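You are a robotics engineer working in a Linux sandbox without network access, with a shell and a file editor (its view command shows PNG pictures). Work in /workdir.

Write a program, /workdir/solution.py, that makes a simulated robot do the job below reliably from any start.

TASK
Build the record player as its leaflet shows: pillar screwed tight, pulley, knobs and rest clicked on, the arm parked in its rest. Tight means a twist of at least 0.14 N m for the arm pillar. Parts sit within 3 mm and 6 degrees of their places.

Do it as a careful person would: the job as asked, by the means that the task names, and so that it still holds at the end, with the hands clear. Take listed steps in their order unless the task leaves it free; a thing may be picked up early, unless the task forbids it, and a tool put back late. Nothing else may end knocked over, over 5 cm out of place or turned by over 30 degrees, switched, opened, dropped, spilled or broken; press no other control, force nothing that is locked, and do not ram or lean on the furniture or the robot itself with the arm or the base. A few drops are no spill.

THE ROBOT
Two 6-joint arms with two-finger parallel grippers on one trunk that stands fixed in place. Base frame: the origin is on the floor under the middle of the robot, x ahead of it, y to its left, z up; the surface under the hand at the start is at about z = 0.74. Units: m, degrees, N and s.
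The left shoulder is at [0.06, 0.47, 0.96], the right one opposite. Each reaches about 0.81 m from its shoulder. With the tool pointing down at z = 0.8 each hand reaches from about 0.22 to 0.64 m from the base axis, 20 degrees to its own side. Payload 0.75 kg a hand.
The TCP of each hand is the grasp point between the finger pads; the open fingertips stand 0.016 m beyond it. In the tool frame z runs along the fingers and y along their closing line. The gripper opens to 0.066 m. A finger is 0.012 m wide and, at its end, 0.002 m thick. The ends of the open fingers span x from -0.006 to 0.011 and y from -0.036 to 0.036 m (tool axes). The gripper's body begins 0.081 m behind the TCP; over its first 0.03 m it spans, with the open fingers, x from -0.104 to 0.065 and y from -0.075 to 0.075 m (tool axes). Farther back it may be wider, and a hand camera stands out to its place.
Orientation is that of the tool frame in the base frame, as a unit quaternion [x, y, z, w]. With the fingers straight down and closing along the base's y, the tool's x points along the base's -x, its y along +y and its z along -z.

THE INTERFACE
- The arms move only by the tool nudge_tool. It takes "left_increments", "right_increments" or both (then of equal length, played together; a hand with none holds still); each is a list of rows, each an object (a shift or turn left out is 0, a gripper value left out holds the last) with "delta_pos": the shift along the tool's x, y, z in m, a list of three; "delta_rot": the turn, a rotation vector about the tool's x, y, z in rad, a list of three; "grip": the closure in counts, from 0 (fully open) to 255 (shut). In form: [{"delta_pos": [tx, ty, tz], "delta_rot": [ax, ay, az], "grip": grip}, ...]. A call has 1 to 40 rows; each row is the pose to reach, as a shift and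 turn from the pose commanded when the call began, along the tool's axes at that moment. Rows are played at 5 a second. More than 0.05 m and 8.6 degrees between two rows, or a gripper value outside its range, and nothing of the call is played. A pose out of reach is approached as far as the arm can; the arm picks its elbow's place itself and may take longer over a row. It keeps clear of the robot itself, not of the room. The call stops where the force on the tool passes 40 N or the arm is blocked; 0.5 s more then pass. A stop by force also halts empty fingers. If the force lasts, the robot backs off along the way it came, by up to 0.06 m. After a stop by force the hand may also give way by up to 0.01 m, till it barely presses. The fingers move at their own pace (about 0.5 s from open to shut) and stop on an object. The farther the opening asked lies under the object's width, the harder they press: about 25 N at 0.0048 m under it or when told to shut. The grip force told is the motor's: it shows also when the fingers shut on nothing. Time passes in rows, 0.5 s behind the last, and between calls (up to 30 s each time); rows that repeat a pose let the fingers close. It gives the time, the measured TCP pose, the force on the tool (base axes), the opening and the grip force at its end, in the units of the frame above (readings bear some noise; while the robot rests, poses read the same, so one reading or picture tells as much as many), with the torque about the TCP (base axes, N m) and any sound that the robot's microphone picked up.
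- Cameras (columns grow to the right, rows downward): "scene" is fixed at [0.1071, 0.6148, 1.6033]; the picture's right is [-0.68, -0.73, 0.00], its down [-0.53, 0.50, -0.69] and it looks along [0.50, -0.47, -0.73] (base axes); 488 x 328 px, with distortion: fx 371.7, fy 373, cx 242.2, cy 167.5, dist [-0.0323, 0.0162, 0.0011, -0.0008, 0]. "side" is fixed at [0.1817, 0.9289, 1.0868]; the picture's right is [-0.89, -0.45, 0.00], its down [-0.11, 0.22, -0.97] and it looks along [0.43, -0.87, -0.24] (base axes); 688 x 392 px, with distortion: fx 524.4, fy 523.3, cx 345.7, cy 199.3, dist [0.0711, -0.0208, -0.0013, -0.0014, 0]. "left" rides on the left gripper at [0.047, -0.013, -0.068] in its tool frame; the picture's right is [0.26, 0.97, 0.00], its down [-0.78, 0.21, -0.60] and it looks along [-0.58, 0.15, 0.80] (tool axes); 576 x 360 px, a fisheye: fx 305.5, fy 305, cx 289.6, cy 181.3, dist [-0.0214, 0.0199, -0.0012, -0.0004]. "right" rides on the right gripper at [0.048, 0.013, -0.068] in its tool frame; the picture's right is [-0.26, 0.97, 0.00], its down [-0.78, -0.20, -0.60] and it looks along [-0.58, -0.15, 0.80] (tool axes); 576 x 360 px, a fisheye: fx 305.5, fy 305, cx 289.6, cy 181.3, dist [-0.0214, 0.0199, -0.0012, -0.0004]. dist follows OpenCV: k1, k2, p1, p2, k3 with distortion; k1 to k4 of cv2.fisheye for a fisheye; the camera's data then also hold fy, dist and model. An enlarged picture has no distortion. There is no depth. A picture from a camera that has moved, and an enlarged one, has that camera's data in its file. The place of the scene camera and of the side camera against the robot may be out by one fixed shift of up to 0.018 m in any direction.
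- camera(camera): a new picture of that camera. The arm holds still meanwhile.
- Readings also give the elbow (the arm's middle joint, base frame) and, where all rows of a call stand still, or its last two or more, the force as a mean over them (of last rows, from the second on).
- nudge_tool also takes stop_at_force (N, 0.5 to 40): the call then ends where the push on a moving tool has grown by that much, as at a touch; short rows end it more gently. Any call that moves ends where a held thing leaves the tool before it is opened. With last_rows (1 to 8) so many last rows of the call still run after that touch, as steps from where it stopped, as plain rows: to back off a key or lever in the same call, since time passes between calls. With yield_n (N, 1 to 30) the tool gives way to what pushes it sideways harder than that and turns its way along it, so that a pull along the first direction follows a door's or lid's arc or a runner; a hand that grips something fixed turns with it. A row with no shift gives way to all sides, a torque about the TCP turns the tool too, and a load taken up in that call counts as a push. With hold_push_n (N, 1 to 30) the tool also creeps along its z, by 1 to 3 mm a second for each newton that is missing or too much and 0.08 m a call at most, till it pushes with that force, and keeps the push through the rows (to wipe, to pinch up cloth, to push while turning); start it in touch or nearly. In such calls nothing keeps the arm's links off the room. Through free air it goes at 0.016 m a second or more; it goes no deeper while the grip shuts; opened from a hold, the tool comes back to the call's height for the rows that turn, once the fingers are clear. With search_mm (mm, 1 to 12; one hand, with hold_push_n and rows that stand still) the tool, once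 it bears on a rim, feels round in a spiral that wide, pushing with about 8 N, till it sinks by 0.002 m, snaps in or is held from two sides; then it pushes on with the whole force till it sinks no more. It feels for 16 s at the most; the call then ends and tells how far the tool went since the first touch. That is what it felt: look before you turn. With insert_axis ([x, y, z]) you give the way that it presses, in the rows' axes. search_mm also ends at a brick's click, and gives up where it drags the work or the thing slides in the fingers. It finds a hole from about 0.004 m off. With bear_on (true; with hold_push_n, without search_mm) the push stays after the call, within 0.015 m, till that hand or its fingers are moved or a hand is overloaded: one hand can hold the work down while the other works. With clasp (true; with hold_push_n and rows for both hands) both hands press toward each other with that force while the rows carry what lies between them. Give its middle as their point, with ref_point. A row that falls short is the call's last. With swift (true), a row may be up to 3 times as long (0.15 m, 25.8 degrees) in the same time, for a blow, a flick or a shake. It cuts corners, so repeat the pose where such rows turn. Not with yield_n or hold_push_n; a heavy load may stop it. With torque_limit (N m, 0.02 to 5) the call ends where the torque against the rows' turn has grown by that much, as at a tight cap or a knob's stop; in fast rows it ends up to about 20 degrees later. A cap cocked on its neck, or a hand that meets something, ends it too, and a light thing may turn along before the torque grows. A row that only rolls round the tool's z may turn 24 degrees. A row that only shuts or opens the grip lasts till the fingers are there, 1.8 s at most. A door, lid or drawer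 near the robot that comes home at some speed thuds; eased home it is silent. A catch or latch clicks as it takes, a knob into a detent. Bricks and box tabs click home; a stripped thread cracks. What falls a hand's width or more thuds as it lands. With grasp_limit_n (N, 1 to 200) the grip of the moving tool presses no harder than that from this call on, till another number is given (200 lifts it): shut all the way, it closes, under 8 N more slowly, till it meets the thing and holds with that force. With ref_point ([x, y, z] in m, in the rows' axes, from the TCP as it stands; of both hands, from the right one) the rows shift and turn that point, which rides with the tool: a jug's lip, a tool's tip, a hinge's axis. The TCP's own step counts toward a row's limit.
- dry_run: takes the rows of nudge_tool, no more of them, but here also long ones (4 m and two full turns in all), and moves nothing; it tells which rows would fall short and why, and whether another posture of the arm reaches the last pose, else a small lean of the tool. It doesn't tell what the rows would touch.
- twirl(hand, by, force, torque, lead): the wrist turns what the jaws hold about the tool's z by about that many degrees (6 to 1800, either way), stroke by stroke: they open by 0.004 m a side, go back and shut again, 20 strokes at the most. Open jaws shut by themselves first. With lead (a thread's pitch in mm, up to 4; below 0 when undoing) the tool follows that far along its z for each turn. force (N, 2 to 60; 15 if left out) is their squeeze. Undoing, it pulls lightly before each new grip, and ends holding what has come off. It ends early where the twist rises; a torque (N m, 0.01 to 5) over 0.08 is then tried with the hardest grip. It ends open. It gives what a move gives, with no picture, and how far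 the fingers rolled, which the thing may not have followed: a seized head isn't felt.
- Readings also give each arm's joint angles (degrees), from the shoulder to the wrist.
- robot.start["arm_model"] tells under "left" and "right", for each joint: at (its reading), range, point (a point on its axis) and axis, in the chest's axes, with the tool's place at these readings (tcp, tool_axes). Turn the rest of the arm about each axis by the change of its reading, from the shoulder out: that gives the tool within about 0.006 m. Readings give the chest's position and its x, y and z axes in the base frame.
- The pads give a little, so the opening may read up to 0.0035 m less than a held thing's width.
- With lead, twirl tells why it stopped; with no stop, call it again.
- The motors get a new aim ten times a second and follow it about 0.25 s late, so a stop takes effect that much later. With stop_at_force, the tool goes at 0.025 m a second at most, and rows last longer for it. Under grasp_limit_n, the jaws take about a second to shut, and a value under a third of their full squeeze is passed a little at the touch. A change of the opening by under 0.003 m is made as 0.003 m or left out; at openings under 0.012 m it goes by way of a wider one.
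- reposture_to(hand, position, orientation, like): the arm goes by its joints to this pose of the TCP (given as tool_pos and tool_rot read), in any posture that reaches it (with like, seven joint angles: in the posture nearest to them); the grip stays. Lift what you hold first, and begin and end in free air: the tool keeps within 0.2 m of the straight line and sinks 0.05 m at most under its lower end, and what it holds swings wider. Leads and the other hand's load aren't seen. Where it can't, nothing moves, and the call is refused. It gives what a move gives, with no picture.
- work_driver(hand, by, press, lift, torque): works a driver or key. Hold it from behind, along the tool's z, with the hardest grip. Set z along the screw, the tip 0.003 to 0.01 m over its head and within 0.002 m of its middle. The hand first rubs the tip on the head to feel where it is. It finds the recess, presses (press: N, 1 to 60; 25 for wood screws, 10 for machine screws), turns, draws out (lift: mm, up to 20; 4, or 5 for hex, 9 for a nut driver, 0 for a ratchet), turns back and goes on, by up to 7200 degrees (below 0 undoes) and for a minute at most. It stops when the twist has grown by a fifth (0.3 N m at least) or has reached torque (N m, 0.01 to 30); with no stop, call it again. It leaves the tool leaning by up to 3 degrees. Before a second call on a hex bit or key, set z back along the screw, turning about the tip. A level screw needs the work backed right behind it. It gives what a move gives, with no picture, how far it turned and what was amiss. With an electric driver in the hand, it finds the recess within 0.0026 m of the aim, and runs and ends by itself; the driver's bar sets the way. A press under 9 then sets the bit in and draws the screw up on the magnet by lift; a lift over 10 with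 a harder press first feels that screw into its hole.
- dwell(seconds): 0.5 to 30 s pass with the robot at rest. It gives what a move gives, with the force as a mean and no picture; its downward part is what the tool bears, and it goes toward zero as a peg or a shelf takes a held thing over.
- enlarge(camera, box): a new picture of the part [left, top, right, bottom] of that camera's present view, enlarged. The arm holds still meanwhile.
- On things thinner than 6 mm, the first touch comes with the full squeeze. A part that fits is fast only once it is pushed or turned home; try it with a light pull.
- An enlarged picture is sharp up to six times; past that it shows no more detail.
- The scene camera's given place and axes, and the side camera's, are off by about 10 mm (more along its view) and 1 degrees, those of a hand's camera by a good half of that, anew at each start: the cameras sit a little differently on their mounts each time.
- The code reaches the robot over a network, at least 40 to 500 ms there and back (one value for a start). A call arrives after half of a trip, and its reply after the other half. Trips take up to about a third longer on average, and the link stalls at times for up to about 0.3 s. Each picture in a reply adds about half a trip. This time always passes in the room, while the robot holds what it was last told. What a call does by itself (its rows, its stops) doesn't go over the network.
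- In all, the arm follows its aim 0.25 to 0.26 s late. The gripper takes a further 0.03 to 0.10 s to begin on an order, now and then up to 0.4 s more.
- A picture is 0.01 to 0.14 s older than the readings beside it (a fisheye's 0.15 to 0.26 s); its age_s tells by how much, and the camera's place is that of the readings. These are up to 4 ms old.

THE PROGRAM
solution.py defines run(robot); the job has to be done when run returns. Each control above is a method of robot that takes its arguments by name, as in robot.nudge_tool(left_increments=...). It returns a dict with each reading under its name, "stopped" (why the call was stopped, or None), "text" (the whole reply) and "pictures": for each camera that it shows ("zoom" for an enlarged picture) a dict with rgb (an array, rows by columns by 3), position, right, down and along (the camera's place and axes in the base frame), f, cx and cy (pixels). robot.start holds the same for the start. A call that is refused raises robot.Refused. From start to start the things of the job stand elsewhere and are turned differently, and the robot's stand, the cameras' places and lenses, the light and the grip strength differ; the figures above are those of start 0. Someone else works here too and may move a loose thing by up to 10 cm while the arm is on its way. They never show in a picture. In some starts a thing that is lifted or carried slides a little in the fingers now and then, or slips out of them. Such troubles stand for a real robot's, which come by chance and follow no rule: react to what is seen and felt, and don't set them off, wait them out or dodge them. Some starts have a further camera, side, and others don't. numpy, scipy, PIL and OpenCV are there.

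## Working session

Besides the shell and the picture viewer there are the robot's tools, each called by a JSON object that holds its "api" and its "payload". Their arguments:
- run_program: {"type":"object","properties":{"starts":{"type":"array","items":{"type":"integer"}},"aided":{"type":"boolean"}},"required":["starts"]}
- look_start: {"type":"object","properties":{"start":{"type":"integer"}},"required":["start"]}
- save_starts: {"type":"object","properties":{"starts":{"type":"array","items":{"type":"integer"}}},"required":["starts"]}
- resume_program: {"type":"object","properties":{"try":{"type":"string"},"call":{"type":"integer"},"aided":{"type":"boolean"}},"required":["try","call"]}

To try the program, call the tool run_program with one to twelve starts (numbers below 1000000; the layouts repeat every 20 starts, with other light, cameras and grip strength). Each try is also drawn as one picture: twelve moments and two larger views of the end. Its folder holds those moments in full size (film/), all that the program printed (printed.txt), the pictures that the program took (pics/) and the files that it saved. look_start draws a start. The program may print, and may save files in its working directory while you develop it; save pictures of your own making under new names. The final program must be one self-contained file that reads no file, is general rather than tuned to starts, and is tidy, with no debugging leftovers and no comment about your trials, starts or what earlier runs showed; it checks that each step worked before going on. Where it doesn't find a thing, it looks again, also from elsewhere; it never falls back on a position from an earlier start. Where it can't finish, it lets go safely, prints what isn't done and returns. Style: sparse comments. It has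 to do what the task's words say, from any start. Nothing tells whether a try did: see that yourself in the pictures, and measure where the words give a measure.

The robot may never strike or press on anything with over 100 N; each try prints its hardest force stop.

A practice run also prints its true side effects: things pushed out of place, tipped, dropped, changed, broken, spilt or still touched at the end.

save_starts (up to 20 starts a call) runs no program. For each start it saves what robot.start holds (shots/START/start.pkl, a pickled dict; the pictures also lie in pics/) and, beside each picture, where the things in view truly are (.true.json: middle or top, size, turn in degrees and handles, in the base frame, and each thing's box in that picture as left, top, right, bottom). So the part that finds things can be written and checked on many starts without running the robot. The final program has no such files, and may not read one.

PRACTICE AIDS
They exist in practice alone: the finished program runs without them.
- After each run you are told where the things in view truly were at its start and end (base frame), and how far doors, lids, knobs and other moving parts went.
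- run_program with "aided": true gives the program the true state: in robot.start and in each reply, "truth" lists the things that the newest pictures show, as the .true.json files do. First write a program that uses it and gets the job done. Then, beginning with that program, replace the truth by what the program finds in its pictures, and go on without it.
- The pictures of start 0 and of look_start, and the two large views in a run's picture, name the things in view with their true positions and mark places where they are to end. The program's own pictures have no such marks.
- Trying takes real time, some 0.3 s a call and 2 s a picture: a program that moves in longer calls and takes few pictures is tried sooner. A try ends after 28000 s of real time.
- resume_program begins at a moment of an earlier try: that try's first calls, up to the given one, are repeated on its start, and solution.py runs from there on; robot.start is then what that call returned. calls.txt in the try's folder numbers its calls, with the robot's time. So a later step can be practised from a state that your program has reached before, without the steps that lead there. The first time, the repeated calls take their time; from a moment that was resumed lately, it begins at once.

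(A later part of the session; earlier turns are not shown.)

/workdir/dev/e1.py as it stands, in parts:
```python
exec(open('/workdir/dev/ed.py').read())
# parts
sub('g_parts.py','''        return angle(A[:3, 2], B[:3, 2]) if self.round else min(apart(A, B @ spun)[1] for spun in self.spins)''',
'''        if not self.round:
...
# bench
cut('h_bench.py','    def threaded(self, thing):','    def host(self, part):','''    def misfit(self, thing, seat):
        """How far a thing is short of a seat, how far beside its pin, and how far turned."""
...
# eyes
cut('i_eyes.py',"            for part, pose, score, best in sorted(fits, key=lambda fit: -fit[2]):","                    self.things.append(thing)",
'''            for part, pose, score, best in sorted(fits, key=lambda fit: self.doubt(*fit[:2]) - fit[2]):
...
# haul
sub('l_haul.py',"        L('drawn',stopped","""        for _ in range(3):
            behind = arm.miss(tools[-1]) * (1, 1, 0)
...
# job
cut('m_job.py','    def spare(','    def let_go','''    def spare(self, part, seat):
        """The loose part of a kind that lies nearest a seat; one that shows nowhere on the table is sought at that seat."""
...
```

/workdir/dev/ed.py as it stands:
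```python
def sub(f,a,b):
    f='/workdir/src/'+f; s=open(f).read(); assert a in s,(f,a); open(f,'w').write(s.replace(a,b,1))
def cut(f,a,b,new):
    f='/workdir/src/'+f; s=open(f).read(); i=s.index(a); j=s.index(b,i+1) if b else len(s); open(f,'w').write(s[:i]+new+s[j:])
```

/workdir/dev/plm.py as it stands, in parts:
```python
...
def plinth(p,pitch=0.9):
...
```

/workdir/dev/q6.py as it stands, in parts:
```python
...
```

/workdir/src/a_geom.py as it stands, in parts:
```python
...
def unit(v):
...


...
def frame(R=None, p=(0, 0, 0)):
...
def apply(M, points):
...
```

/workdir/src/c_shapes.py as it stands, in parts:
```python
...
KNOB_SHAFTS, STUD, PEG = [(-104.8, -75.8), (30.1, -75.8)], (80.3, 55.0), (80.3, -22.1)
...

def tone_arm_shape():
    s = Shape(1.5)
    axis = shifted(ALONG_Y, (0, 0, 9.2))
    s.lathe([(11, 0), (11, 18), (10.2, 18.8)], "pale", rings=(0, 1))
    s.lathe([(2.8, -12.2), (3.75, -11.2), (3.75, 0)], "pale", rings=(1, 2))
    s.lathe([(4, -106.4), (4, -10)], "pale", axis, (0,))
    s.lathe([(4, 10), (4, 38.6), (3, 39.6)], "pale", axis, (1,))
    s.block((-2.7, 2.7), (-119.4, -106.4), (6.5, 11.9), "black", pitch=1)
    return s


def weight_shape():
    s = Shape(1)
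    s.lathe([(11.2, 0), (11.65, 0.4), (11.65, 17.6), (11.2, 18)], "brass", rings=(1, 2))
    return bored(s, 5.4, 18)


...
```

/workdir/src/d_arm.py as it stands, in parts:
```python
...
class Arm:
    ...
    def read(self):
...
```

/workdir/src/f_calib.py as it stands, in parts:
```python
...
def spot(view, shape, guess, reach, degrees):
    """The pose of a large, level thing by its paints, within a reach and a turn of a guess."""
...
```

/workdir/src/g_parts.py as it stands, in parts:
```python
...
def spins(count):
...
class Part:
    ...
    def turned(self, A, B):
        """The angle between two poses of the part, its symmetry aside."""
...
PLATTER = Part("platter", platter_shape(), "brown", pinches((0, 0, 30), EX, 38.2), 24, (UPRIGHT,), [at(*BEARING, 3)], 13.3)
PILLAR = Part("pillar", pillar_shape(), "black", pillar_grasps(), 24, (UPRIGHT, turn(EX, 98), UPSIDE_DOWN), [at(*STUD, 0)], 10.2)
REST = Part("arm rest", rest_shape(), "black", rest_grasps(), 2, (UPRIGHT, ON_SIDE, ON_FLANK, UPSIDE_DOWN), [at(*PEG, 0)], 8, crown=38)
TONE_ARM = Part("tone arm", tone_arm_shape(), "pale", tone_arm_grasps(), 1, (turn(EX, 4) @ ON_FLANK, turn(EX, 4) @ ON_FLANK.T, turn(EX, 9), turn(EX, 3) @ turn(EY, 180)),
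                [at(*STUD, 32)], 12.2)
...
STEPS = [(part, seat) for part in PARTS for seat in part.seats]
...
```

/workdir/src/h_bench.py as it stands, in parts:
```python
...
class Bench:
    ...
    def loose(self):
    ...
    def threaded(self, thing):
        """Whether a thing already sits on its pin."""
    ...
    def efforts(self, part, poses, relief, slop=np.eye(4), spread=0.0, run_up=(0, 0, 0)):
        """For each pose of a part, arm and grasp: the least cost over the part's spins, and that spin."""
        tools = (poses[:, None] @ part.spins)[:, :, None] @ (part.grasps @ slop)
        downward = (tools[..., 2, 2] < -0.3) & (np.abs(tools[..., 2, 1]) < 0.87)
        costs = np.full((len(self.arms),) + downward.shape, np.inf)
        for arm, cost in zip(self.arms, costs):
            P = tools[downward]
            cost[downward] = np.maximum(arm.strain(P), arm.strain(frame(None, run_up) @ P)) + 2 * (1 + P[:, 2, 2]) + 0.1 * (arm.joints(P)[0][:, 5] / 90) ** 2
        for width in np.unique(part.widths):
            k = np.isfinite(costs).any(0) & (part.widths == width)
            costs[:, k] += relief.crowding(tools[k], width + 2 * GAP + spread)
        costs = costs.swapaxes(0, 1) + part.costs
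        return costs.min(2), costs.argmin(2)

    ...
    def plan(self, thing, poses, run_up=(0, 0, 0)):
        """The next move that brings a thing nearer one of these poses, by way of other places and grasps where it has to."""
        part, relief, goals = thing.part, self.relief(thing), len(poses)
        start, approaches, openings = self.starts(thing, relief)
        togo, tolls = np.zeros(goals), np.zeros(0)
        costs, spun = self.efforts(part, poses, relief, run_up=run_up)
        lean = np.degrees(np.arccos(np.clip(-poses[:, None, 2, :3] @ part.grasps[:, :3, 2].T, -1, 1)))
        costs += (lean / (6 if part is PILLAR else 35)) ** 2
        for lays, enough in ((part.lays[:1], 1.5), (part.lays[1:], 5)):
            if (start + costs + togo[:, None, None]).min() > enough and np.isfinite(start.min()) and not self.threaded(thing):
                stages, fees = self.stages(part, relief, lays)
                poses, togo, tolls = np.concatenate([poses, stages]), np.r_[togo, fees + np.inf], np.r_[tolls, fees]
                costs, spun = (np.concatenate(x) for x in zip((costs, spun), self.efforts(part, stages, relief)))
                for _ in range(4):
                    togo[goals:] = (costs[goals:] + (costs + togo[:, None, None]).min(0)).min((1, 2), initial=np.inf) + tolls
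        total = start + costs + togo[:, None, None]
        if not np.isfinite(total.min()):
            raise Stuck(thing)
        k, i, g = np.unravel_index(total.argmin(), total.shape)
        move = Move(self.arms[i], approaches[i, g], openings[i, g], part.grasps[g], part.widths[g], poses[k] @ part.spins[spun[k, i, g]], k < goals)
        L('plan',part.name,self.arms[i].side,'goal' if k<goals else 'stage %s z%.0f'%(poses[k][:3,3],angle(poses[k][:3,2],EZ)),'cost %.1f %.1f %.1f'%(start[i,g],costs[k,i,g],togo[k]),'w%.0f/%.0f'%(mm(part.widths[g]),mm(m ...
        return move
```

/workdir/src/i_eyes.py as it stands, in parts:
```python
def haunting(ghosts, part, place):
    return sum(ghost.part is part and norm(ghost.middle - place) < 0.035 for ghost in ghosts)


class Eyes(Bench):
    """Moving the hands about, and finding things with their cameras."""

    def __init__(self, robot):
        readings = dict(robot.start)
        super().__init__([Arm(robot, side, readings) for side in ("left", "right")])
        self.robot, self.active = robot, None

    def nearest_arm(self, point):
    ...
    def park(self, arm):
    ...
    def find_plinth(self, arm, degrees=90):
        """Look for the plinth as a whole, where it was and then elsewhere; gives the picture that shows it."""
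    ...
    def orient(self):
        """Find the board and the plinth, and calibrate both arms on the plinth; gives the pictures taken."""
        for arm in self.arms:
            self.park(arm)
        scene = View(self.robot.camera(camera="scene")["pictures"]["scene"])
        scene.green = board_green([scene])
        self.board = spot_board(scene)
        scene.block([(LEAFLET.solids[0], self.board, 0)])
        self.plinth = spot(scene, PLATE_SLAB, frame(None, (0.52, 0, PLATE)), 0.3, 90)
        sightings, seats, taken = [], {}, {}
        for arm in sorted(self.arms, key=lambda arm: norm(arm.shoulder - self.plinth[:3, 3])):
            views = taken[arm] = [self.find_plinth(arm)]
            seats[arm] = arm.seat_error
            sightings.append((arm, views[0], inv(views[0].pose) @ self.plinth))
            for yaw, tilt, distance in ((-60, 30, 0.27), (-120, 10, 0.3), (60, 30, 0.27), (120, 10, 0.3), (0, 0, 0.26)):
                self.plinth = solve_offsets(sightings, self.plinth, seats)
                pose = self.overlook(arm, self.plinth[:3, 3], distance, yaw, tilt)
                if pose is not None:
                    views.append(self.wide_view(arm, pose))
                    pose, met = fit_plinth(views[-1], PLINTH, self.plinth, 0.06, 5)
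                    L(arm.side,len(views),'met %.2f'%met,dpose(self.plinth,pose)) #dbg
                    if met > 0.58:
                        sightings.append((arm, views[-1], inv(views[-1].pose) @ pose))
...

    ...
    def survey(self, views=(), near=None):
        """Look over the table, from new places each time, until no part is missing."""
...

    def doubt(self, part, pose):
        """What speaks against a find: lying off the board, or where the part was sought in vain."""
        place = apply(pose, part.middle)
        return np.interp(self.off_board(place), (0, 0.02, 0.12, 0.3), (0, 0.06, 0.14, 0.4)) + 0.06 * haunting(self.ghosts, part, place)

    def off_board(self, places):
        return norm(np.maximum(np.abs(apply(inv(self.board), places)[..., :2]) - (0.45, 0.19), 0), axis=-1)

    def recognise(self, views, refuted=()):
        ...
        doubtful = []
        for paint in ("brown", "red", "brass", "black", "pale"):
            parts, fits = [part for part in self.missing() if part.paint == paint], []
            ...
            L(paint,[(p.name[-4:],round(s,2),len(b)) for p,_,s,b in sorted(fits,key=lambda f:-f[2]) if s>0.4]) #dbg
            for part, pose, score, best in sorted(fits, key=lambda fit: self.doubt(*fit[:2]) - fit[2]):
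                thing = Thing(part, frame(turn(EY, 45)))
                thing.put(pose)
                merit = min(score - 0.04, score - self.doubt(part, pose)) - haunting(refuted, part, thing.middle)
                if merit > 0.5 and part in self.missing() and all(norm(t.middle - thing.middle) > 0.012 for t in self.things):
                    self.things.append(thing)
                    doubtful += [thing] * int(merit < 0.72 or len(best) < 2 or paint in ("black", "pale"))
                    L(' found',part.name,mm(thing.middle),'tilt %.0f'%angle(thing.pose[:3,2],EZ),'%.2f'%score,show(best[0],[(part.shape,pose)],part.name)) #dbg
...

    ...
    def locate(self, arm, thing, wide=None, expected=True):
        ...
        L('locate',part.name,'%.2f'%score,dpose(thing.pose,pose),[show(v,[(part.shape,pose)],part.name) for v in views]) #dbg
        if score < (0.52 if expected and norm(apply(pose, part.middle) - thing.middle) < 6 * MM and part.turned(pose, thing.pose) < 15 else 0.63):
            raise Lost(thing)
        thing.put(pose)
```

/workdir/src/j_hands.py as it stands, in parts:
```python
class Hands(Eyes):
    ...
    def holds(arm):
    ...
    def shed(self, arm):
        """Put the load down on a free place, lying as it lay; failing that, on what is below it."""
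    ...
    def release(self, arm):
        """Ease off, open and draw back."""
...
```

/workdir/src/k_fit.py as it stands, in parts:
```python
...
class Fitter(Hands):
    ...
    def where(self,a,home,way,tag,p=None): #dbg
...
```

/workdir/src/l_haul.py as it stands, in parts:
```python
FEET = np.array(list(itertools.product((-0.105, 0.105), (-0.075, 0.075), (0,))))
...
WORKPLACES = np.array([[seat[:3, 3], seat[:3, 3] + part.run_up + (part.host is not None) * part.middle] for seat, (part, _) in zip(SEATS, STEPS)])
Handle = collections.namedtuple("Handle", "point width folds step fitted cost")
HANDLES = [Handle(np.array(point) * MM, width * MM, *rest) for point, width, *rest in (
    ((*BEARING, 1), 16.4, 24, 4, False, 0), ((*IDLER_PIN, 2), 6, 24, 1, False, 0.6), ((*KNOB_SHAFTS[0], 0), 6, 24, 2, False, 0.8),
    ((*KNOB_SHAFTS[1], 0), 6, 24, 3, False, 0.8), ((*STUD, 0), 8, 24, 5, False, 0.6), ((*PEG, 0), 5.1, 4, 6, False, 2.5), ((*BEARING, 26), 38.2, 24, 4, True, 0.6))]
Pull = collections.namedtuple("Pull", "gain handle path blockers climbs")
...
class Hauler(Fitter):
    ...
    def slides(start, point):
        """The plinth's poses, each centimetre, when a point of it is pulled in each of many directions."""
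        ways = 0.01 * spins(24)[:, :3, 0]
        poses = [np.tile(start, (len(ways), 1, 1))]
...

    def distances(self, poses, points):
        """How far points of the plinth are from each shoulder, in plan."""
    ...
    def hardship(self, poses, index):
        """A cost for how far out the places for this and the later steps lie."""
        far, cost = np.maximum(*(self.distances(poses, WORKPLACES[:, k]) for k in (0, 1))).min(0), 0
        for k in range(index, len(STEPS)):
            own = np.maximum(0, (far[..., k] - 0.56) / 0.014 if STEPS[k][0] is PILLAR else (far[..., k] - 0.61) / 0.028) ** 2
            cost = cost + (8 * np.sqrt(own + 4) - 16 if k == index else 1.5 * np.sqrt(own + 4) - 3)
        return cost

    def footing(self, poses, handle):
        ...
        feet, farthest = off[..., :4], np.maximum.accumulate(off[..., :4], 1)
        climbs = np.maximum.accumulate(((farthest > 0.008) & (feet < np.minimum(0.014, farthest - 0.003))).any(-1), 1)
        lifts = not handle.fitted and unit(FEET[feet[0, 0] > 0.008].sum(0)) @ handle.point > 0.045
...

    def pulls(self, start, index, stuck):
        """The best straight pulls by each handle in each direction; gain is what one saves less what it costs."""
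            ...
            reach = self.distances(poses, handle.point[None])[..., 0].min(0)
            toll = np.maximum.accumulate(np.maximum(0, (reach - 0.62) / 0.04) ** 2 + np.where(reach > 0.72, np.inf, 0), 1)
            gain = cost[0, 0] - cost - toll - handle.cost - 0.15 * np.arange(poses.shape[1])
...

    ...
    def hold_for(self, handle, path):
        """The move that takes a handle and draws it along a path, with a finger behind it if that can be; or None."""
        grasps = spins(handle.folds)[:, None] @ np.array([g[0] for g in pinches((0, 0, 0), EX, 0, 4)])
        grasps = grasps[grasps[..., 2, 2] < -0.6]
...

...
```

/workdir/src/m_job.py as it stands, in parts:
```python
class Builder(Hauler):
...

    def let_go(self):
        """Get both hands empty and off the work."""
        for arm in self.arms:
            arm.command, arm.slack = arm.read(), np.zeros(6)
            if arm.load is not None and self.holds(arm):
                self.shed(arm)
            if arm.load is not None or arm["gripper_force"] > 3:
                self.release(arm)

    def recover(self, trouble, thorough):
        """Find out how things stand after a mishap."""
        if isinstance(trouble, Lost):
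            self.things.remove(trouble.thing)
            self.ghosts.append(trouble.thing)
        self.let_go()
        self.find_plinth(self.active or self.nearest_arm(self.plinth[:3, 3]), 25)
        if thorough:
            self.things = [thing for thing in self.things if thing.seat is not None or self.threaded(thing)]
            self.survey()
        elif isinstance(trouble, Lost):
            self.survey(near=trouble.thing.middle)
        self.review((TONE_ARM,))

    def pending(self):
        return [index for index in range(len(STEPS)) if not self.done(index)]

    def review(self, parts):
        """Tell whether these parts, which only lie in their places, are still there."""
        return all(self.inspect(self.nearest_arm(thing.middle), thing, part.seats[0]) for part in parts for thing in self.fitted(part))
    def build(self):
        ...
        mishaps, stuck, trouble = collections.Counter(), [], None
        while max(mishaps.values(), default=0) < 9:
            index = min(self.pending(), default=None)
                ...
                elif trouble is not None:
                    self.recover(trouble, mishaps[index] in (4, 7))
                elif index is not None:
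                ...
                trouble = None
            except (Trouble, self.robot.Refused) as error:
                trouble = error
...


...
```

```bash
cd /workdir && mkdir -p bak/0030 && cp src/* bak/0030/ && cat > /tmp/e.py <<'E'
exec(open('/workdir/dev/ed.py').read())
# memory
sub('h_bench.py','''        tools = (poses[:, None] @ part.spins)[:, :, None] @ (part.grasps @ slop)
''','''        if len(poses) > 8:
            batches = [self.efforts(part, poses[i:i + 8], relief, slop, spread, run_up) for i in range(0, len(poses), 8)]
            return tuple(np.concatenate(x) for x in zip(*batches))
        tools = (poses[:, None] @ part.spins)[:, :, None] @ (part.grasps @ slop)
''')
sub('h_bench.py','(lean / (6 if part is PILLAR else 35)) ** 2','(lean / {PILLAR: 6, PLATTER: 15}.get(part, 35)) ** 2')
# orient
sub('i_eyes.py','''            self.park(arm)
        scene =''','''            self.park(arm)
            arm.green = None
        scene =''')
sub('i_eyes.py','spot(scene, PLATE_SLAB, frame(None, (0.52, 0, PLATE)), 0.3, 90)','spot(scene, PLATE_SLAB, frame(None, (*self.board[:2, 3], PLATE)), 0.14, 90)')
# tone arm paint
s=open('/workdir/src/c_shapes.py').read(); i=s.index('def tone_arm_shape'); j=s.index('def weight_shape')
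open('/workdir/src/c_shapes.py','w').write(s[:i]+s[i:j].replace('"pale"','"grey"').replace('"black"','"grey"')+s[j:])
sub('g_parts.py','tone_arm_shape(), "pale"','tone_arm_shape(), "grey"')
sub('i_eyes.py','("brown", "red", "brass", "black", "pale")','("brown", "red", "brass", "black", "grey")')
sub('i_eyes.py','paint in ("black", "pale")','paint in ("black", "grey")')
# doubts
cut('i_eyes.py','    def doubt(self','    def off_board','''    def doubt(self, part, pose):
        """What speaks against a find that lies off the board."""
        return np.interp(self.off_board(apply(pose, part.middle)), (0, 0.02, 0.12, 0.3), (0, 0.06, 0.14, 0.4))

''')
sub('i_eyes.py','''            for part, pose, score, best in sorted(fits, key=lambda fit: self.doubt(*fit[:2]) - fit[2]):''','''            fits.sort(key=lambda fit: self.doubt(*fit[:2]) + 0.06 * haunting(self.ghosts, *fit[:2]) - fit[2])
            for part, pose, score, best in fits:''')
sub('i_eyes.py','- haunting(refuted, part, thing.middle)','- haunting(refuted, part, pose)')
cut('i_eyes.py','def haunting','class Eyes','''def haunting(ghosts, part, pose):
    """How often a part was sought in vain near a pose."""
    return sum(ghost.part is part and norm(ghost.middle - apply(pose, part.middle)) < 0.035 for ghost in ghosts)


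''')
sub('i_eyes.py','''        if score < (0.52 if expected and norm(apply(pose, part.middle) - thing.middle) < 6 * MM and part.turned(pose, thing.pose) < 15 else 0.63):
''','''        in_place = norm(apply(pose, part.middle) - thing.middle) < 6 * MM and part.turned(pose, thing.pose) < 15
        if score < (max(0.52, 0.63 - 0.03 * haunting(self.ghosts, part, pose) - expected) if in_place else 0.63):
''')
sub('i_eyes.py','''        if score < (max(0.52, 0.63 - 0.03 * haunting(self.ghosts, part, pose) - expected) if in_place else 0.63):
''','''        if score < (0.63 if not in_place else 0.52 if expected else max(0.54, 0.63 - 0.03 * haunting(self.ghosts, part, pose))):
''')
# climbs
cut('l_haul.py','        climbs = np.maximum.accumulate(((farthest','    def pulls','''        climbing = np.maximum.accumulate((farthest > 0.008) & (feet < np.minimum(0.014, farthest - 0.003)), 1)
        lifted = (unit(FEET) @ handle.point > 0.045) & (not handle.fitted)
        teeters = np.maximum(0, 1 - np.abs(off[..., 4]) / 0.04)
        return 2.5 * (feet.max(-1) > -0.008) + 3 * teeters + np.where(climbing, np.where(lifted, 2, np.inf), 0).max(-1), climbing.any(-1)

''')
sub('l_haul.py','((*PEG, 0), 5.1, 4, 6, False, 2.5)','((*PEG, 0), 6, 6, False, 2)')
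s=open('/workdir/src/l_haul.py').read().replace(' 24, 4, False',' 4, False').replace(', 24, 1, False',', 1, False').replace(', 24, 2, False',', 2, False').replace(', 24, 3, False',', 3, False').replace(', 24, 5, False',', 5, False').replace(', 24, 4, True',', 4, True')
s=s.replace('"point width folds step fitted cost"','"point width step fitted cost"').replace('spins(handle.folds)','spins(24)')
open('/workdir/src/l_haul.py','w').write(s)
sub('l_haul.py','np.maximum(0, (reach - 0.62) / 0.04) ** 2 + np.where(reach > 0.72, np.inf, 0), 1)','np.maximum(0, (reach - 0.62) / np.where(climbs[:, -1:], 0.028, 0.04)) ** 2 + np.where(reach > 0.72, np.inf, 0), 1)')
# platter's arm
cut('l_haul.py','        far, cost = np.maximum(*(self','            cost = cost +','''        far, cost = np.maximum(*(self.distances(poses, WORKPLACES[:, k]) for k in (0, 1))), 0
        bearers = [self.arms.index(self.nearest_arm(thing.middle)) for thing in self.loose() if thing.part is PLATTER]
        for k, (part, _) in list(enumerate(STEPS))[index:]:
            near = far[bearers[0], ..., k] - 0.02 if part is PLATTER and bearers else far[..., k].min(0)
            own = np.maximum(0, (near - 0.56) / 0.014 if part is PILLAR else (near - 0.61) / 0.028) ** 2
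''')
sub('l_haul.py','"""A cost for how far out the places for this and the later steps lie."""','"""A cost for how far out the places for this and the later steps lie; the platter is too large to be handed over."""')
# slips
cut('m_job.py','    def let_go','    def pending','''    def let_go(self):
        """Get both hands empty and off the work; gives the things that had slipped out of them."""
        slipped = []
        for arm in self.arms:
            arm.command, arm.slack = arm.read(), np.zeros(6)
            if arm.load is not None and self.holds(arm):
                self.shed(arm)
            if arm.load is not None or arm["gripper_force"] > 3:
                slipped += [arm.load] if arm.load is not None else []
                self.release(arm)
        return slipped

    def recover(self, trouble, thorough):
        """Find out how things stand after a mishap."""
        lost = [thing for thing in self.let_go() if not self.threaded(thing)]
        if isinstance(trouble, Lost):
            lost.append(trouble.thing)
            self.ghosts.append(trouble.thing)
        self.things = [thing for thing in self.things if thing not in lost]
        self.find_plinth(self.active or self.nearest_arm(self.plinth[:3, 3]), 25)
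        if thorough:
            self.things = [thing for thing in self.things if thing.seat is not None or self.threaded(thing)]
            self.survey()
        elif lost:
            self.survey(near=lost[0].middle)
        self.review((TONE_ARM,))

''')
sub('m_job.py','default=0) < 9:','default=0) < 15:')
sub('m_job.py','mishaps[index] in (4, 7)','mishaps[index] % 4 == 0')
sub('m_job.py','            except (Trouble, self.robot.Refused) as error:','            except (Trouble, self.robot.Refused, ValueError, IndexError, cv2.error) as error:')
E
python /tmp/e.py && sed -n 1,10p src/l_haul.py && python dev/q6.py runs/029_start117/ck_104.pkl 0 && python dev/q6.py runs/029_start117/ck_71.pkl 0 && timeout 500 python dev/p2.py 17 12 1 full
```

```text
FEET = np.array(list(itertools.product((-0.105, 0.105), (-0.075, 0.075), (0,))))
SEATS = np.array([seat if part.host is None else part.host.seats[0] @ seat for part, seat in STEPS])
WORKPLACES = np.array([[seat[:3, 3], seat[:3, 3] + part.run_up + (part.host is not None) * part.middle] for seat, (part, _) in zip(SEATS, STEPS)])
Handle = collections.namedtuple("Handle", "point width step fitted cost")
HANDLES = [Handle(np.array(point) * MM, width * MM, *rest) for point, width, *rest in (
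    ((*BEARING, 1), 16.4, 4, False, 0), ((*IDLER_PIN, 2), 6, 1, False, 0.6), ((*KNOB_SHAFTS[0], 0), 6, 2, False, 0.8),
    ((*KNOB_SHAFTS[1], 0), 6, 3, False, 0.8), ((*STUD, 0), 8, 5, False, 0.6), ((*PEG, 0), 6, 6, False, 2), ((*BEARING, 26), 38.2, 4, True, 0.6))]
Pull = collections.namedtuple("Pull", "gain handle path blockers climbs")


hardship 45.22287208184514 [0.625 0.644 0.534 0.642 0.636 0.76  0.713 0.76  0.795 0.675]
10.6 [ 80.3 -22.1   0. ] [-212.6   75.6] ['arm rest', 'tone arm'] True 6.5 True
10.1 [ 80.3 -22.1   0. ] [-191.4  140.4] ['pillar', 'arm rest', 'tone arm'] True 2.0 True
8.0 [ 80.3 -22.1   0. ] [-229.6  117.9] ['pillar', 'arm rest', 'tone arm'] True 2.2 True
0.8 [ 80.3 -22.1   0. ] [-83.4  12. ] ['arm rest', 'tone arm'] True 21.4 True
0.6 [ 30.1 -75.8   0. ] [-19.9  -6.1] ['tone arm'] True 36.6 True
-0.0 [ 30.1 -75.8   0. ] [-21.    1.6] ['tone arm'] True 37.2 True
-1.3 [ 30.1 -75.8   0. ] [-20.7   9.3] ['tone arm'] True 38.5 True
-3.2 [ 30.1 -75.8   0. ] [-19.1  16.3] ['tone arm'] True 40.4 True
hardship 65.78569439546561 [0.65  0.664 0.574 0.698 0.669 0.798 0.765 0.799 0.826 0.74 ]
26.5 [-104.8  -75.8    0. ] [-32.4  21.5] [] False 55.5 True
12.5 [-104.8  -75.8    0. ] [-17.5 -30. ] [] False 51.8 True
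11.2 [-104.8  -75.8    0. ] [-14.9 -13.2] [] False 55.6 True
9.7 [-71.   46.6   2. ] [-22.4 -17.3] [] False 51.9 True
9.3 [-104.8  -75.8    0. ] [ -9.5 -28.7] [] False 55.2 True
8.7 [-71.   46.6   2. ] [-21.8  -7.7] [] False 53.6 True
8.5 [-39.8   5.    1. ] [-14.8 -23.1] [] False 53.9 True
8.2 [-39.8   5.    1. ] [-10.1 -34.4] [] False 54.0 True
17 <-104,-75 r -32,21 -15 ; 30,-75 r -35,-29 -12 deg ['tone arm'] climbs; 30,-75 r -35,-29 -12 climbs; 80,-22 r -184,165 10 deg ['pillar', 'arm rest'] climbs; 80,-22 r -184,165 10 deg ['arm rest'] climbs; 80,-22 r -184,165 10 deg ['arm rest'] climbs; 80,-22 r -184,165 10 climbs; -71,46 r -216,90 25 ; -39,5 r -162,-35 13 ; -39,5 r -95,-21 7 ;> 45l 47l 35lr 44lr 46l 57lr 52r 57lr 61r 47r | moved [-289.   29.] rel [  75. -164.] 13s
12 <30,-75 r -80,-27 -26 climbs; 80,-22 r -195,154 22 climbs; 80,-22 r -179,138 23 climbs; -39,5 r -162,-36 12 ; -39,5 r -85,-43 9 ; -39,5 r -25,-13 3 ;> 44l 46l 35lr 46lr 46l 58r 53rr 58r 61r 50r | moved [-261.   -5.] rel [  85. -123.] 5s
1 <-39,5 r -57,51 8 ;> 62l 60lr 64l 55l 60l 48r 54rrr 48rr 45r 51r | moved [-50.  45.] rel [ -34. -116.] 7s
```

```bash
cd /workdir && cat > /tmp/e.py <<'E'
exec(open('/workdir/dev/ed.py').read())
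sub('l_haul.py','''            toll = np.maximum.accumulate(np.maximum(0, (reach - 0.62) / np.where(climbs[:, -1:], 0.028, 0.04)) ** 2 + np.where(reach > 0.72, np.inf, 0), 1)
''','''            strain = np.maximum(0, np.maximum.accumulate(reach, 1) - 0.62) / np.where(climbs, 0.028, 0.04)
            toll = np.where(strain < 2.5, strain ** 2, np.inf)
''')
E
python /tmp/e.py; python dev/q6.py runs/029_start117/ck_104.pkl 0 | head -4; (timeout 550 python dev/p2.py 0 2 3 4 5 6 7 8 9 10 full > /tmp/a.txt &  timeout 550 python dev/p2.py 11 12 13 14 15 16 17 18 19 full > /tmp/b.txt; wait); cat /tmp/a.txt /tmp/b.txt | cut -c1-330
```

```text
hardship 45.22287208184514 [0.625 0.644 0.534 0.642 0.636 0.76  0.713 0.76  0.795 0.675]
7.8 [ 30.1 -75.8   0. ] [-19.9  -6.1] ['tone arm'] True 36.6 True
-0.0 [ 30.1 -75.8   0. ] [-21.    1.6] ['tone arm'] True 37.2 True
-1.3 [ 30.1 -75.8   0. ] [-20.7   9.3] ['tone arm'] True 38.5 True
0 <30,-75 l -113,51 19 ; -39,5 l -59,30 7 ;> 59l 61l 52l 45l 56l 56rl 49r 56r 58r 42rl | moved [-115.   56.] rel [ -69. -124.] 4s
2 <-39,5 r -219,2 -4 ; -39,5 r -149,2 -3 ; -39,5 r -79,1 -2 ;> 52r 50l 61ll 54l 51l 40rr 47rr 40r 36r 50r | moved [-210.    3.] rel [  16. -224.] 5s
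3 <30,-75 r -87,-8 -6 deg ['knob'] ; 30,-75 r -87,-8 -6 ;> 62l 64l 52l 52l 62l 57r 51rr 57r 61r 47rr | moved [-68.  -6.] rel [  6. -97.] 4s
4 <80,55 r -192,12 -49 ; -39,5 r -138,-4 6 ;> 62l 61lr 62l 57ll <-39,5 r -69,-2 3 ;> 55l 42r 46rrr 42r 40r 50r | moved [-183.    3.] rel [   2. -201.] 7s
5 <-39,5 l -145,-38 1 ; -39,5 l -79,-1 -3 ;> 53l 50l 46l 57l 55l 55rl 62rr 55rl 50rr 61r | moved [-137.  -19.] rel [   6. -210.] 9s
6 40l 39l 45ll 54l 44l 51rl 55rl 51ll 48rl 59rl | moved [0. 0.] rel [  -9. -124.] 10s
7 <30,-75 l -119,-47 33 ; -39,5 l -76,-22 2 ;> 62l 61l 58l 55l 59l 46r 49rr 46r 45r 52r | moved [-113.  -40.] rel [  42. -104.] 7s
8 <-39,5 r -79,71 -9 ; -39,5 r -34,19 -2 ;> 48l 46l 46l 51l 51l 57rll 58rr 57r 53rr 52r | moved [-85.  64.] rel [  -1. -213.] 9s
9 48l 46l 53l 60l 52l 58rl 62rr 58rl 55rl 62r | moved [0. 0.] rel [   3. -120.] 8s
10 <-71,46 l -39,-44 3 ;> 58l 60l 50l 51l 60l 57r 51rr 57r 61r 46r | moved [-39. -45.] rel [ 46. -73.] 6s
11 <-39,5 l 0,49 1 ;> 52l 55l 42l <80,55 r -36,29 -5 ;> 46l 48l <-39,5 l -8,38 3 ;> 56ll 50ll 56rl 60rl 45rl | moved [-44. 118.] rel [-118.  -79.] 5s
12 <30,-75 r -80,-27 -26 climbs; 30,-75 r -46,-18 -15 climbs; 80,-22 r -188,178 5 climbs; 30,-75 r -146,86 -51 ; 30,-75 r -105,55 -36 ; 30,-75 r -65,-12 -13 ;> 58l 59l 53l 46l 56l 57r 49rr 57r 62r 42r | moved [-241.   59.] rel [  19. -111.] 5s
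13 <80,55 r -190,-24 -16 ; -39,5 r -128,4 -8 ; -39,5 r -57,16 -1 ;> 57l 55l 60l 49l 57l 49r 48rr 49rr 44r 43r | moved [-191.    8.] rel [ -15. -210.] 5s
14 <-39,5 r -174,45 -2 ; -39,5 r -104,56 -5 ; -39,5 r -48,12 -0 ;> 49l 47l 45l 50l 52l 56rll 58rr 56rl 53r 52r | moved [-177.   63.] rel [   7. -206.] 9s
15 <30,-75 l -255,-17 -12 deg ['idler wheel'] ; 30,-75 l -255,-17 -12 ; 30,-75 l -193,-51 -0 ; 80,55 l -41,-29 -17 ;> 58l 60l 47l 54l 57l 57r 54rr 57r 59r 53r | moved [-172.  -50.] rel [  31. -118.] 6s
16 <30,-75 l 5,77 -23 ; 80,55 l -49,-79 -21 ; -39,5 l -25,-42 -1 ;> 57l 60l 47l 51l 57l 56rr 54rrr 56r 57r 52r | moved [-48. -38.] rel [ 38. -82.] 7s
17 <-39,5 r -43,38 -6 ; 30,-75 r -13,-19 -6 climbs; 30,-75 r -6,-16 -3 deg ['tone arm'] ; 30,-75 r -6,-16 -3 ; 80,-22 r -189,72 -16 deg ['arm rest'] climbs; 80,-22 r -189,72 -16 deg ['arm rest'] climbs; 80,-22 r -189,72 -16 climbs; -39,5 r -192,53 3 ; -39,5 r -79,2 4 ;> 50l 52l 40l 47lr 50l <80,55 r -59,49 26 ; 80,55 r -22,21 11
18 65l <-39,5 r -43,12 8 deg ['pillar'] ; -39,5 r -43,12 8 ;> 61l 52l 51l 61l <80,55 r -8,-9 -4 ;> 56lrr 50rrr 56r 61r 45rr | moved [-51.   3.] rel [ 44. -77.] 10s
19 59lr 58lr <-39,5 r -42,38 6 ;> 60l 53l 58l 45rr 51rrr 45r 42r 50r | moved [-42.  38.] rel [  30. -124.] 8s
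```

{"api": "run_program", "payload": {"starts": [137,132,121,136,104,106,107,108], "aided": true}}

```text
start 137: the program ran to its end; ended at 786 s after 261 calls; force stops 0; side effects: none; picture: runs/030_start137/film.png
truly, at the start (base frame, m): player plinth middle [0.672, -0.141, 0.777], turned 1.0 degrees; idler wheel middle [0.422, 0.239, 0.755], turned -137.0 degrees; turntable platter middle [0.619, 0.211, 0.77], turned -93.0 degrees; tone arm middle [0.423, -0.144, 0.758], turned -147.0 degrees; balance weight middle [0.561, -0.397, 0.762], turned -93.0 degrees; pickup head middle [0.411, -0.273, 0.759], turned 71.0 degrees; motor pulley middle [0.432, 0.147, 0.757], turned -6.0 degrees; arm pillar middle [0.509, 0.072, 0.766], turned 2.0 degrees; arm rest middle [0.42, -0.072, 0.757], turned -33.0 degrees; control knob middle [0.419, 0.375, 0.758], turned 121.0 degrees; control knob middle [0.482, 0.266, 0.758], turned 44.0 degrees; green work board middle [0.55, -0.046, 0.754], turned -93.0 degrees
truly, at the end (base frame, m): player plinth middle [0.642, -0.122, 0.778], turned -18.0 degrees; idler wheel middle [0.422, 0.239, 0.755], turned -137.0 degrees; turntable platter middle [0.619, 0.211, 0.77], turned -93.0 degrees; tone arm middle [0.423, -0.143, 0.758], turned -147.0 degrees; balance weight middle [0.561, -0.397, 0.762], turned -93.0 degrees; pickup head middle [0.411, -0.273, 0.759], turned 71.0 degrees; motor pulley middle [0.432, 0.148, 0.757], turned -6.0 degrees; arm pillar middle [0.509, 0.073, 0.766], turned 2.0 degrees; arm rest middle [0.42, -0.072, 0.757], turned -74.0 degrees; control knob middle [0.419, 0.375, 0.758], turned 121.0 degrees; control knob middle [0.482, 0.266, 0.758], turned 44.0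 degrees
Trying again: zero-size array to reduction operation minimum which has no identity
Trying again: zero-size array to reduction operation minimum which has no identity
Trying again: zero-size array to reduction operation minimum which has no identity
Trying again: zero-size array to reduction operation minimum which has no identity
Trying again: zero-size array to reduction operation minimum which has no identity
Trying again: zero-size array to reduction operation minimum which has no identity
Trying again: zero-size array to reduction operation minimum which has no identity
Trying again: zero-size array to reduction operation minimum which has no identity
Trying again: zero-size array to reduction operation minimum which has no identity
Trying again: zero-size array to reduction operation minimum which has no identity
Trying again: zero-size array to reduction operation minimum which has no identity
Trying again: zero-size array to reduction operation minimum which has no identity
Trying again: zero-size array to reduction operation minimum which has no identity
Trying again: zero-size array to reduction operation minimum which has no identity
Trying again: zero-size array to reduction operation minimum which has no identity
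Not fitted: pulley, idler wheel, knob, knob, platter, pillar, arm rest, tone arm, balance weight, pickup head

start 132: the program ran to its end; ended at 1598 s after 862 calls; force stops 0; side effects: none; picture: runs/030_start132/film.png
truly, at the start (base frame, m): player plinth middle [0.672, -0.129, 0.777], turned -5.0 degrees; idler wheel middle [0.415, 0.375, 0.753], turned 46.0 degrees; turntable platter middle [0.624, 0.193, 0.77], turned -96.0 degrees; tone arm middle [0.603, -0.299, 0.76], turned 73.0 degrees; balance weight middle [0.539, -0.412, 0.762], turned -96.0 degrees; pickup head middle [0.413, -0.283, 0.759], turned 64.0 degrees; motor pulley middle [0.521, 0.335, 0.757], turned 74.0 degrees; arm pillar middle [0.637, -0.408, 0.766], turned -28.0 degrees; arm rest middle [0.581, -0.46, 0.757], turned -41.0 degrees; control knob middle [0.435, 0.173, 0.758], turned -101.0 degrees; control knob middle [0.443, 0.299, 0.758], turned 179.0 degrees; green work board middle [0.543, -0.061, 0.754], turned -96.0 degrees
truly, at the end (base frame, m): player plinth middle [0.443, -0.064, 0.779], turned -94.0 degrees; idler wheel middle [0.494, 0.004, 0.8], turned -177.0 degrees; turntable platter middle [0.45, -0.024, 0.815], turned -133.0 degrees; tone arm middle [0.453, -0.144, 0.829], turned -94.0 degrees; balance weight middle [0.513, -0.149, 0.834], turned -94.0 degrees; pickup head middle [0.372, -0.139, 0.831], turned -92.0 degrees; motor pulley middle [0.468, 0.006, 0.802], turned 83.0 degrees; arm pillar middle [0.492, -0.147, 0.809], turned 146.0 degrees; arm rest middle [0.415, -0.142, 0.816], turned -93.0 degrees; control knob middle [0.365, -0.088, 0.802], turned -137.0 degrees; control knob middle [0.374, 0.047, 0.802],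 turned 143.0 degrees
Trying again: the plinth does not follow
Trying again: there is no way to take the tone arm
Trying again: the grasp has missed
stopped in row 7 (right hand): the held thing left the tool; the commanded pose is now the measured one
The record player is built.

start 121: the program ran to its end; ended at 1734 s after 754 calls; force stops 0; side effects: none; picture: runs/030_start121/film.png
truly, at the start (base frame, m): player plinth middle [0.499, -0.08, 0.779], turned 177.0 degrees; idler wheel middle [0.42, 0.317, 0.755], turned 38.0 degrees; turntable platter middle [0.588, 0.239, 0.77], turned 1.0 degrees; tone arm middle [0.711, -0.241, 0.758], turned 71.0 degrees; balance weight middle [0.604, -0.416, 0.762], turned -89.0 degrees; pickup head middle [0.431, -0.348, 0.759], turned -112.0 degrees; motor pulley middle [0.478, 0.316, 0.757], turned -178.0 degrees; arm pillar middle [0.547, -0.366, 0.766], turned 118.0 degrees; arm rest middle [0.658, -0.141, 0.757], turned -170.0 degrees; control knob middle [0.415, 0.202, 0.758], turned 45.0 degrees; control knob middle [0.585, 0.359, 0.758], turned 31.0 degrees; green work board middle [0.566, -0.067, 0.754], turned -89.0 degrees
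truly, at the end (base frame, m): player plinth middle [0.439, -0.023, 0.777], turned -168.0 degrees; idler wheel middle [0.517, -0.053, 0.801], turned -41.0 degrees; turntable platter middle [0.478, -0.02, 0.814], turned -15.0 degrees; tone arm middle [0.712, -0.238, 0.758], turned 71.0 degrees; balance weight middle [0.604, -0.413, 0.762], turned -89.0 degrees; pickup head middle [0.431, -0.345, 0.759], turned -112.0 degrees; motor pulley middle [0.512, -0.028, 0.802], turned 121.0 degrees; arm pillar middle [0.372, -0.094, 0.805], turned -41.0 degrees; arm rest middle [0.355, -0.019, 0.812], turned 13.0 degrees; control knob middle [0.525, 0.073, 0.802], turned 43.0 degrees; control knob middle [0.393, 0.045, 0.798], turned -15.0 degrees
Trying again: what the hand was to take is not there
Trying again: the pulley is no longer there
Trying again: there is no way to take the tone arm
Trying again: there is no way to take the tone arm
Trying again: there is no way to take the tone arm
Trying again: there is no way to take the tone arm
Trying again: there is no way to take the tone arm
Trying again: there is no way to take the tone arm
Trying again: there is no way to take the tone arm
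Trying again: there is no way to take the tone arm
Trying again: there is no way to take the tone arm
Trying again: there is no way to take the tone arm
Trying again: there is no way to take the tone arm
Trying again: there is no way to take the tone arm
Trying again: there is no way to take the tone arm
Trying again: there is no way to take the tone arm
Trying again: there is no way to take the tone arm
Not fitted: tone arm, balance weight, pickup head

start 136: the program ran to its end; ended at 1218 s after 769 calls; force stops 0; side effects: none; picture: runs/030_start136/film.png
truly, at the start (base frame, m): player plinth middle [0.489, 0.072, 0.779], turned -91.0 degrees; idler wheel middle [0.43, 0.446, 0.755], turned 119.0 degrees; turntable platter middle [0.579, 0.391, 0.77], turned 144.0 degrees; tone arm middle [0.475, -0.203, 0.766], turned 80.0 degrees; balance weight middle [0.55, -0.279, 0.762], turned -91.0 degrees; pickup head middle [0.469, -0.331, 0.759], turned 156.0 degrees; motor pulley middle [0.385, 0.267, 0.757], turned -129.0 degrees; arm pillar middle [0.605, -0.093, 0.766], turned 39.0 degrees; arm rest middle [0.555, -0.079, 0.757], turned -146.0 degrees; control knob middle [0.363, 0.164, 0.758], turned 48.0 degrees; control knob middle [0.366, 0.336, 0.758], turned 13.0 degrees; green work board middle [0.524, 0.071, 0.754], turned -91.0 degrees
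truly, at the end (base frame, m): player plinth middle [0.436, 0.028, 0.779], turned -132.0 degrees; idler wheel middle [0.518, 0.049, 0.8], turned 122.0 degrees; turntable platter middle [0.466, 0.054, 0.815], turned 60.0 degrees; tone arm middle [0.394, -0.043, 0.828], turned -131.0 degrees; balance weight middle [0.439, -0.082, 0.834], turned -131.0 degrees; pickup head middle [0.333, 0.011, 0.831], turned -131.0 degrees; motor pulley middle [0.499, 0.067, 0.802], turned -153.0 degrees; arm pillar middle [0.423, -0.069, 0.809], turned -49.0 degrees; arm rest middle [0.366, -0.017, 0.816], turned 49.0 degrees; control knob middle [0.449, 0.157, 0.802], turned 52.0 degrees; control knob middle [0.359, 0.056, 0.802], turned -15.0 degrees
Trying again: the place for the platter does not show
The record player is built.

start 104: the program ran to its end; ended at 1538 s after 907 calls; force stops 0; side effects: none; picture: runs/030_start104/film.png
truly, at the start (base frame, m): player plinth middle [0.567, -0.065, 0.779], turned -144.0 degrees; idler wheel middle [0.619, 0.359, 0.755], turned 7.0 degrees; turntable platter middle [0.64, 0.2, 0.77], turned -90.0 degrees; tone arm middle [0.641, -0.304, 0.758], turned 138.0 degrees; balance weight middle [0.615, -0.41, 0.762], turned -90.0 degrees; pickup head middle [0.433, -0.331, 0.759], turned 116.0 degrees; motor pulley middle [0.445, 0.203, 0.757], turned 45.0 degrees; arm pillar middle [0.493, -0.309, 0.766], turned -81.0 degrees; arm rest middle [0.41, -0.269, 0.754], turned 180.0 degrees; control knob middle [0.407, 0.305, 0.751], turned 92.0 degrees; control knob middle [0.441, 0.125, 0.758], turned -101.0 degrees; green work board middle [0.585, -0.06, 0.754], turned -90.0 degrees
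truly, at the end (base frame, m): player plinth middle [0.444, -0.07, 0.779], turned -111.0 degrees; idler wheel middle [0.512, -0.019, 0.8], turned -56.0 degrees; turntable platter middle [0.462, -0.034, 0.815], turned -109.0 degrees; tone arm middle [0.43, -0.15, 0.828], turned -111.0 degrees; balance weight middle [0.486, -0.171, 0.834], turned -111.0 degrees; pickup head middle [0.352, -0.12, 0.83], turned -110.0 degrees; motor pulley middle [0.488, -0.01, 0.802], turned 61.0 degrees; arm pillar middle [0.467, -0.164, 0.809], turned 153.0 degrees; arm rest middle [0.395, -0.137, 0.816], turned 69.0 degrees; control knob middle [0.362, -0.071, 0.802], turned -155.0 degrees; control knob middle [0.409, 0.055, 0.802], turned -107.0 degrees
Trying again: the knob is not home
Trying again: the arm rest is no longer there
The record player is built.

start 106: the program ran to its end; ended at 1535 s after 832 calls; force stops 0; side effects: none; picture: runs/030_start106/film.png
truly, at the start (base frame, m): player plinth middle [0.411, 0.149, 0.777], turned -4.0 degrees; idler wheel middle [0.43, 0.543, 0.755], turned -5.0 degrees; turntable platter middle [0.59, 0.4, 0.77], turned -90.0 degrees; tone arm middle [0.693, 0.12, 0.756], turned 53.0 degrees; balance weight middle [0.565, -0.21, 0.762], turned -90.0 degrees; pickup head middle [0.476, -0.273, 0.759], turned 71.0 degrees; motor pulley middle [0.46, 0.438, 0.757], turned -145.0 degrees; arm pillar middle [0.59, -0.025, 0.766], turned 67.0 degrees; arm rest middle [0.631, -0.242, 0.757], turned -142.0 degrees; control knob middle [0.59, 0.565, 0.758], turned -125.0 degrees; control knob middle [0.36, 0.35, 0.751], turned 85.0 degrees; green work board middle [0.535, 0.14, 0.754], turned -90.0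 degrees
truly, at the end (base frame, m): player plinth middle [0.41, 0.15, 0.777], turned -3.0 degrees; idler wheel middle [0.341, 0.2, 0.797], turned -67.0 degrees; turntable platter middle [0.369, 0.157, 0.812], turned -136.0 degrees; tone arm middle [0.49, 0.162, 0.828], turned -3.0 degrees; balance weight middle [0.493, 0.221, 0.834], turned -3.0 degrees; pickup head middle [0.485, 0.081, 0.83], turned -3.0 degrees; motor pulley middle [0.34, 0.174, 0.798], turned 156.0 degrees; arm pillar middle [0.492, 0.201, 0.809], turned 10.0 degrees; arm rest middle [0.488, 0.124, 0.816], turned -3.0 degrees; control knob middle [0.436, 0.072, 0.8], turned 173.0 degrees; control knob middle [0.301, 0.08, 0.797], turned 79.0 degrees; green work board middle [0.535, 0.14, 0.754], turned -90.0 degrees
Trying again: the knob is not home
The record player is built.

start 107: the program ran to its end; ended at 1672 s after 848 calls; force stops 1, the hardest at 40 N; side effects: none; picture: runs/030_start107/film.png
truly, at the start (base frame, m): player plinth middle [0.544, -0.012, 0.779], turned -164.0 degrees; idler wheel middle [0.394, 0.395, 0.755], turned -154.0 degrees; turntable platter middle [0.572, 0.234, 0.77], turned -73.0 degrees; tone arm middle [0.624, -0.284, 0.764], turned -98.0 degrees; balance weight middle [0.565, -0.36, 0.762], turned -90.0 degrees; pickup head middle [0.647, -0.386, 0.759], turned -83.0 degrees; motor pulley middle [0.362, 0.079, 0.746], turned -90.0 degrees; arm pillar middle [0.494, -0.305, 0.766], turned 123.0 degrees; arm rest middle [0.385, -0.278, 0.757], turned 96.0 degrees; control knob middle [0.418, 0.282, 0.758], turned 18.0 degrees; control knob middle [0.358, 0.182, 0.753], turned 16.0 degrees; green work board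 middle [0.535, -0.01, 0.754], turned -90.0 degrees
truly, at the end (base frame, m): player plinth middle [0.416, -0.056, 0.778], turned 179.0 degrees; idler wheel middle [0.487, -0.103, 0.8], turned -172.0 degrees; turntable platter middle [0.455, -0.061, 0.814], turned -104.0 degrees; tone arm middle [0.335, -0.071, 0.825], turned 180.0 degrees; balance weight middle [0.334, -0.131, 0.83], turned 180.0 degrees; pickup head middle [0.335, 0.01, 0.827], turned -180.0 degrees; motor pulley middle [0.486, -0.077, 0.802], turned -158.0 degrees; arm pillar middle [0.335, -0.11, 0.806], turned 16.0 degrees; arm rest middle [0.335, -0.033, 0.812], turned -180.0 degrees; control knob middle [0.386, 0.02, 0.799], turned 2.0 degrees; control knob middle [0.521, 0.019, 0.802], turned 105.0 degrees
Trying again: the fingers are blocked
Trying again: the fingers are blocked
Trying again: stopped in row 2 (left hand): the force on the tool passed its limit at 40 N (the readings are from after the stop); the commanded pose is now the measured one
Trying again: the fingers are blocked
Trying again: stopped in row 5 (left hand): the held thing left the tool; the commanded pose is now the measured one
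The record player is built.

start 108: the program ran to its end; ended at 929 s after 401 calls; force stops 0; side effects: none; picture: runs/030_start108/film.png
truly, at the start (base frame, m): player plinth middle [0.449, -0.05, 0.777], turned -2.0 degrees; idler wheel middle [0.42, 0.198, 0.755], turned -72.0 degrees; turntable platter middle [0.616, 0.251, 0.77], turned -37.0 degrees; tone arm middle [0.689, -0.2, 0.764], turned -27.0 degrees; balance weight middle [0.605, -0.337, 0.762], turned -90.0 degrees; pickup head middle [0.442, -0.326, 0.759], turned -126.0 degrees; motor pulley middle [0.581, 0.083, 0.757], turned 30.0 degrees; arm pillar middle [0.567, -0.343, 0.766], turned -86.0 degrees; arm rest middle [0.435, -0.289, 0.757], turned -130.0 degrees; control knob middle [0.436, 0.4, 0.758], turned 144.0 degrees; control knob middle [0.504, 0.437, 0.758], turned 5.0 degrees; green work board middle [0.577, 0.013, 0.754], turned -90.0 degrees
truly, at the end (base frame, m): player plinth middle [0.329, 0.007, 0.775], turned -14.0 degrees; idler wheel middle [0.27, 0.07, 0.793], turned -176.0 degrees; turntable platter middle [0.616, 0.251, 0.77], turned -37.0 degrees; tone arm middle [0.689, -0.2, 0.764], turned -27.0 degrees; balance weight middle [0.709, -0.319, 0.762], turned 67.0 degrees; pickup head middle [0.441, -0.325, 0.759], turned -126.0 degrees; motor pulley middle [0.264, 0.045, 0.794], turned -68.0 degrees; arm pillar middle [0.566, -0.342, 0.766], turned -86.0 degrees; arm rest middle [0.435, -0.289, 0.757], turned -73.0 degrees; control knob middle [0.435, 0.4, 0.758], turned 144.0 degrees; control knob middle [0.504, 0.437, 0.758], turned 5.0 degrees
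Trying again: there is no way to take the knob
Trying again: there is no way to take the knob
Trying again: there is no way to take the knob
Trying again: there is no way to take the knob
Trying again: there is no way to take the knob
Trying again: there is no way to take the knob
Trying again: there is no way to take the knob
Trying again: there is no way to take the knob
Trying again: there is no way to take the knob
Trying again: there is no way to take the knob
Trying again: there is no way to take the knob
Trying again: there is no way to take the knob
Trying again: there is no way to take the knob
Trying again: there is no way to take the knob
Trying again: there is no way to take the knob
Not fitted: knob, knob, platter, pillar, arm rest, tone arm, balance weight, pickup head
```

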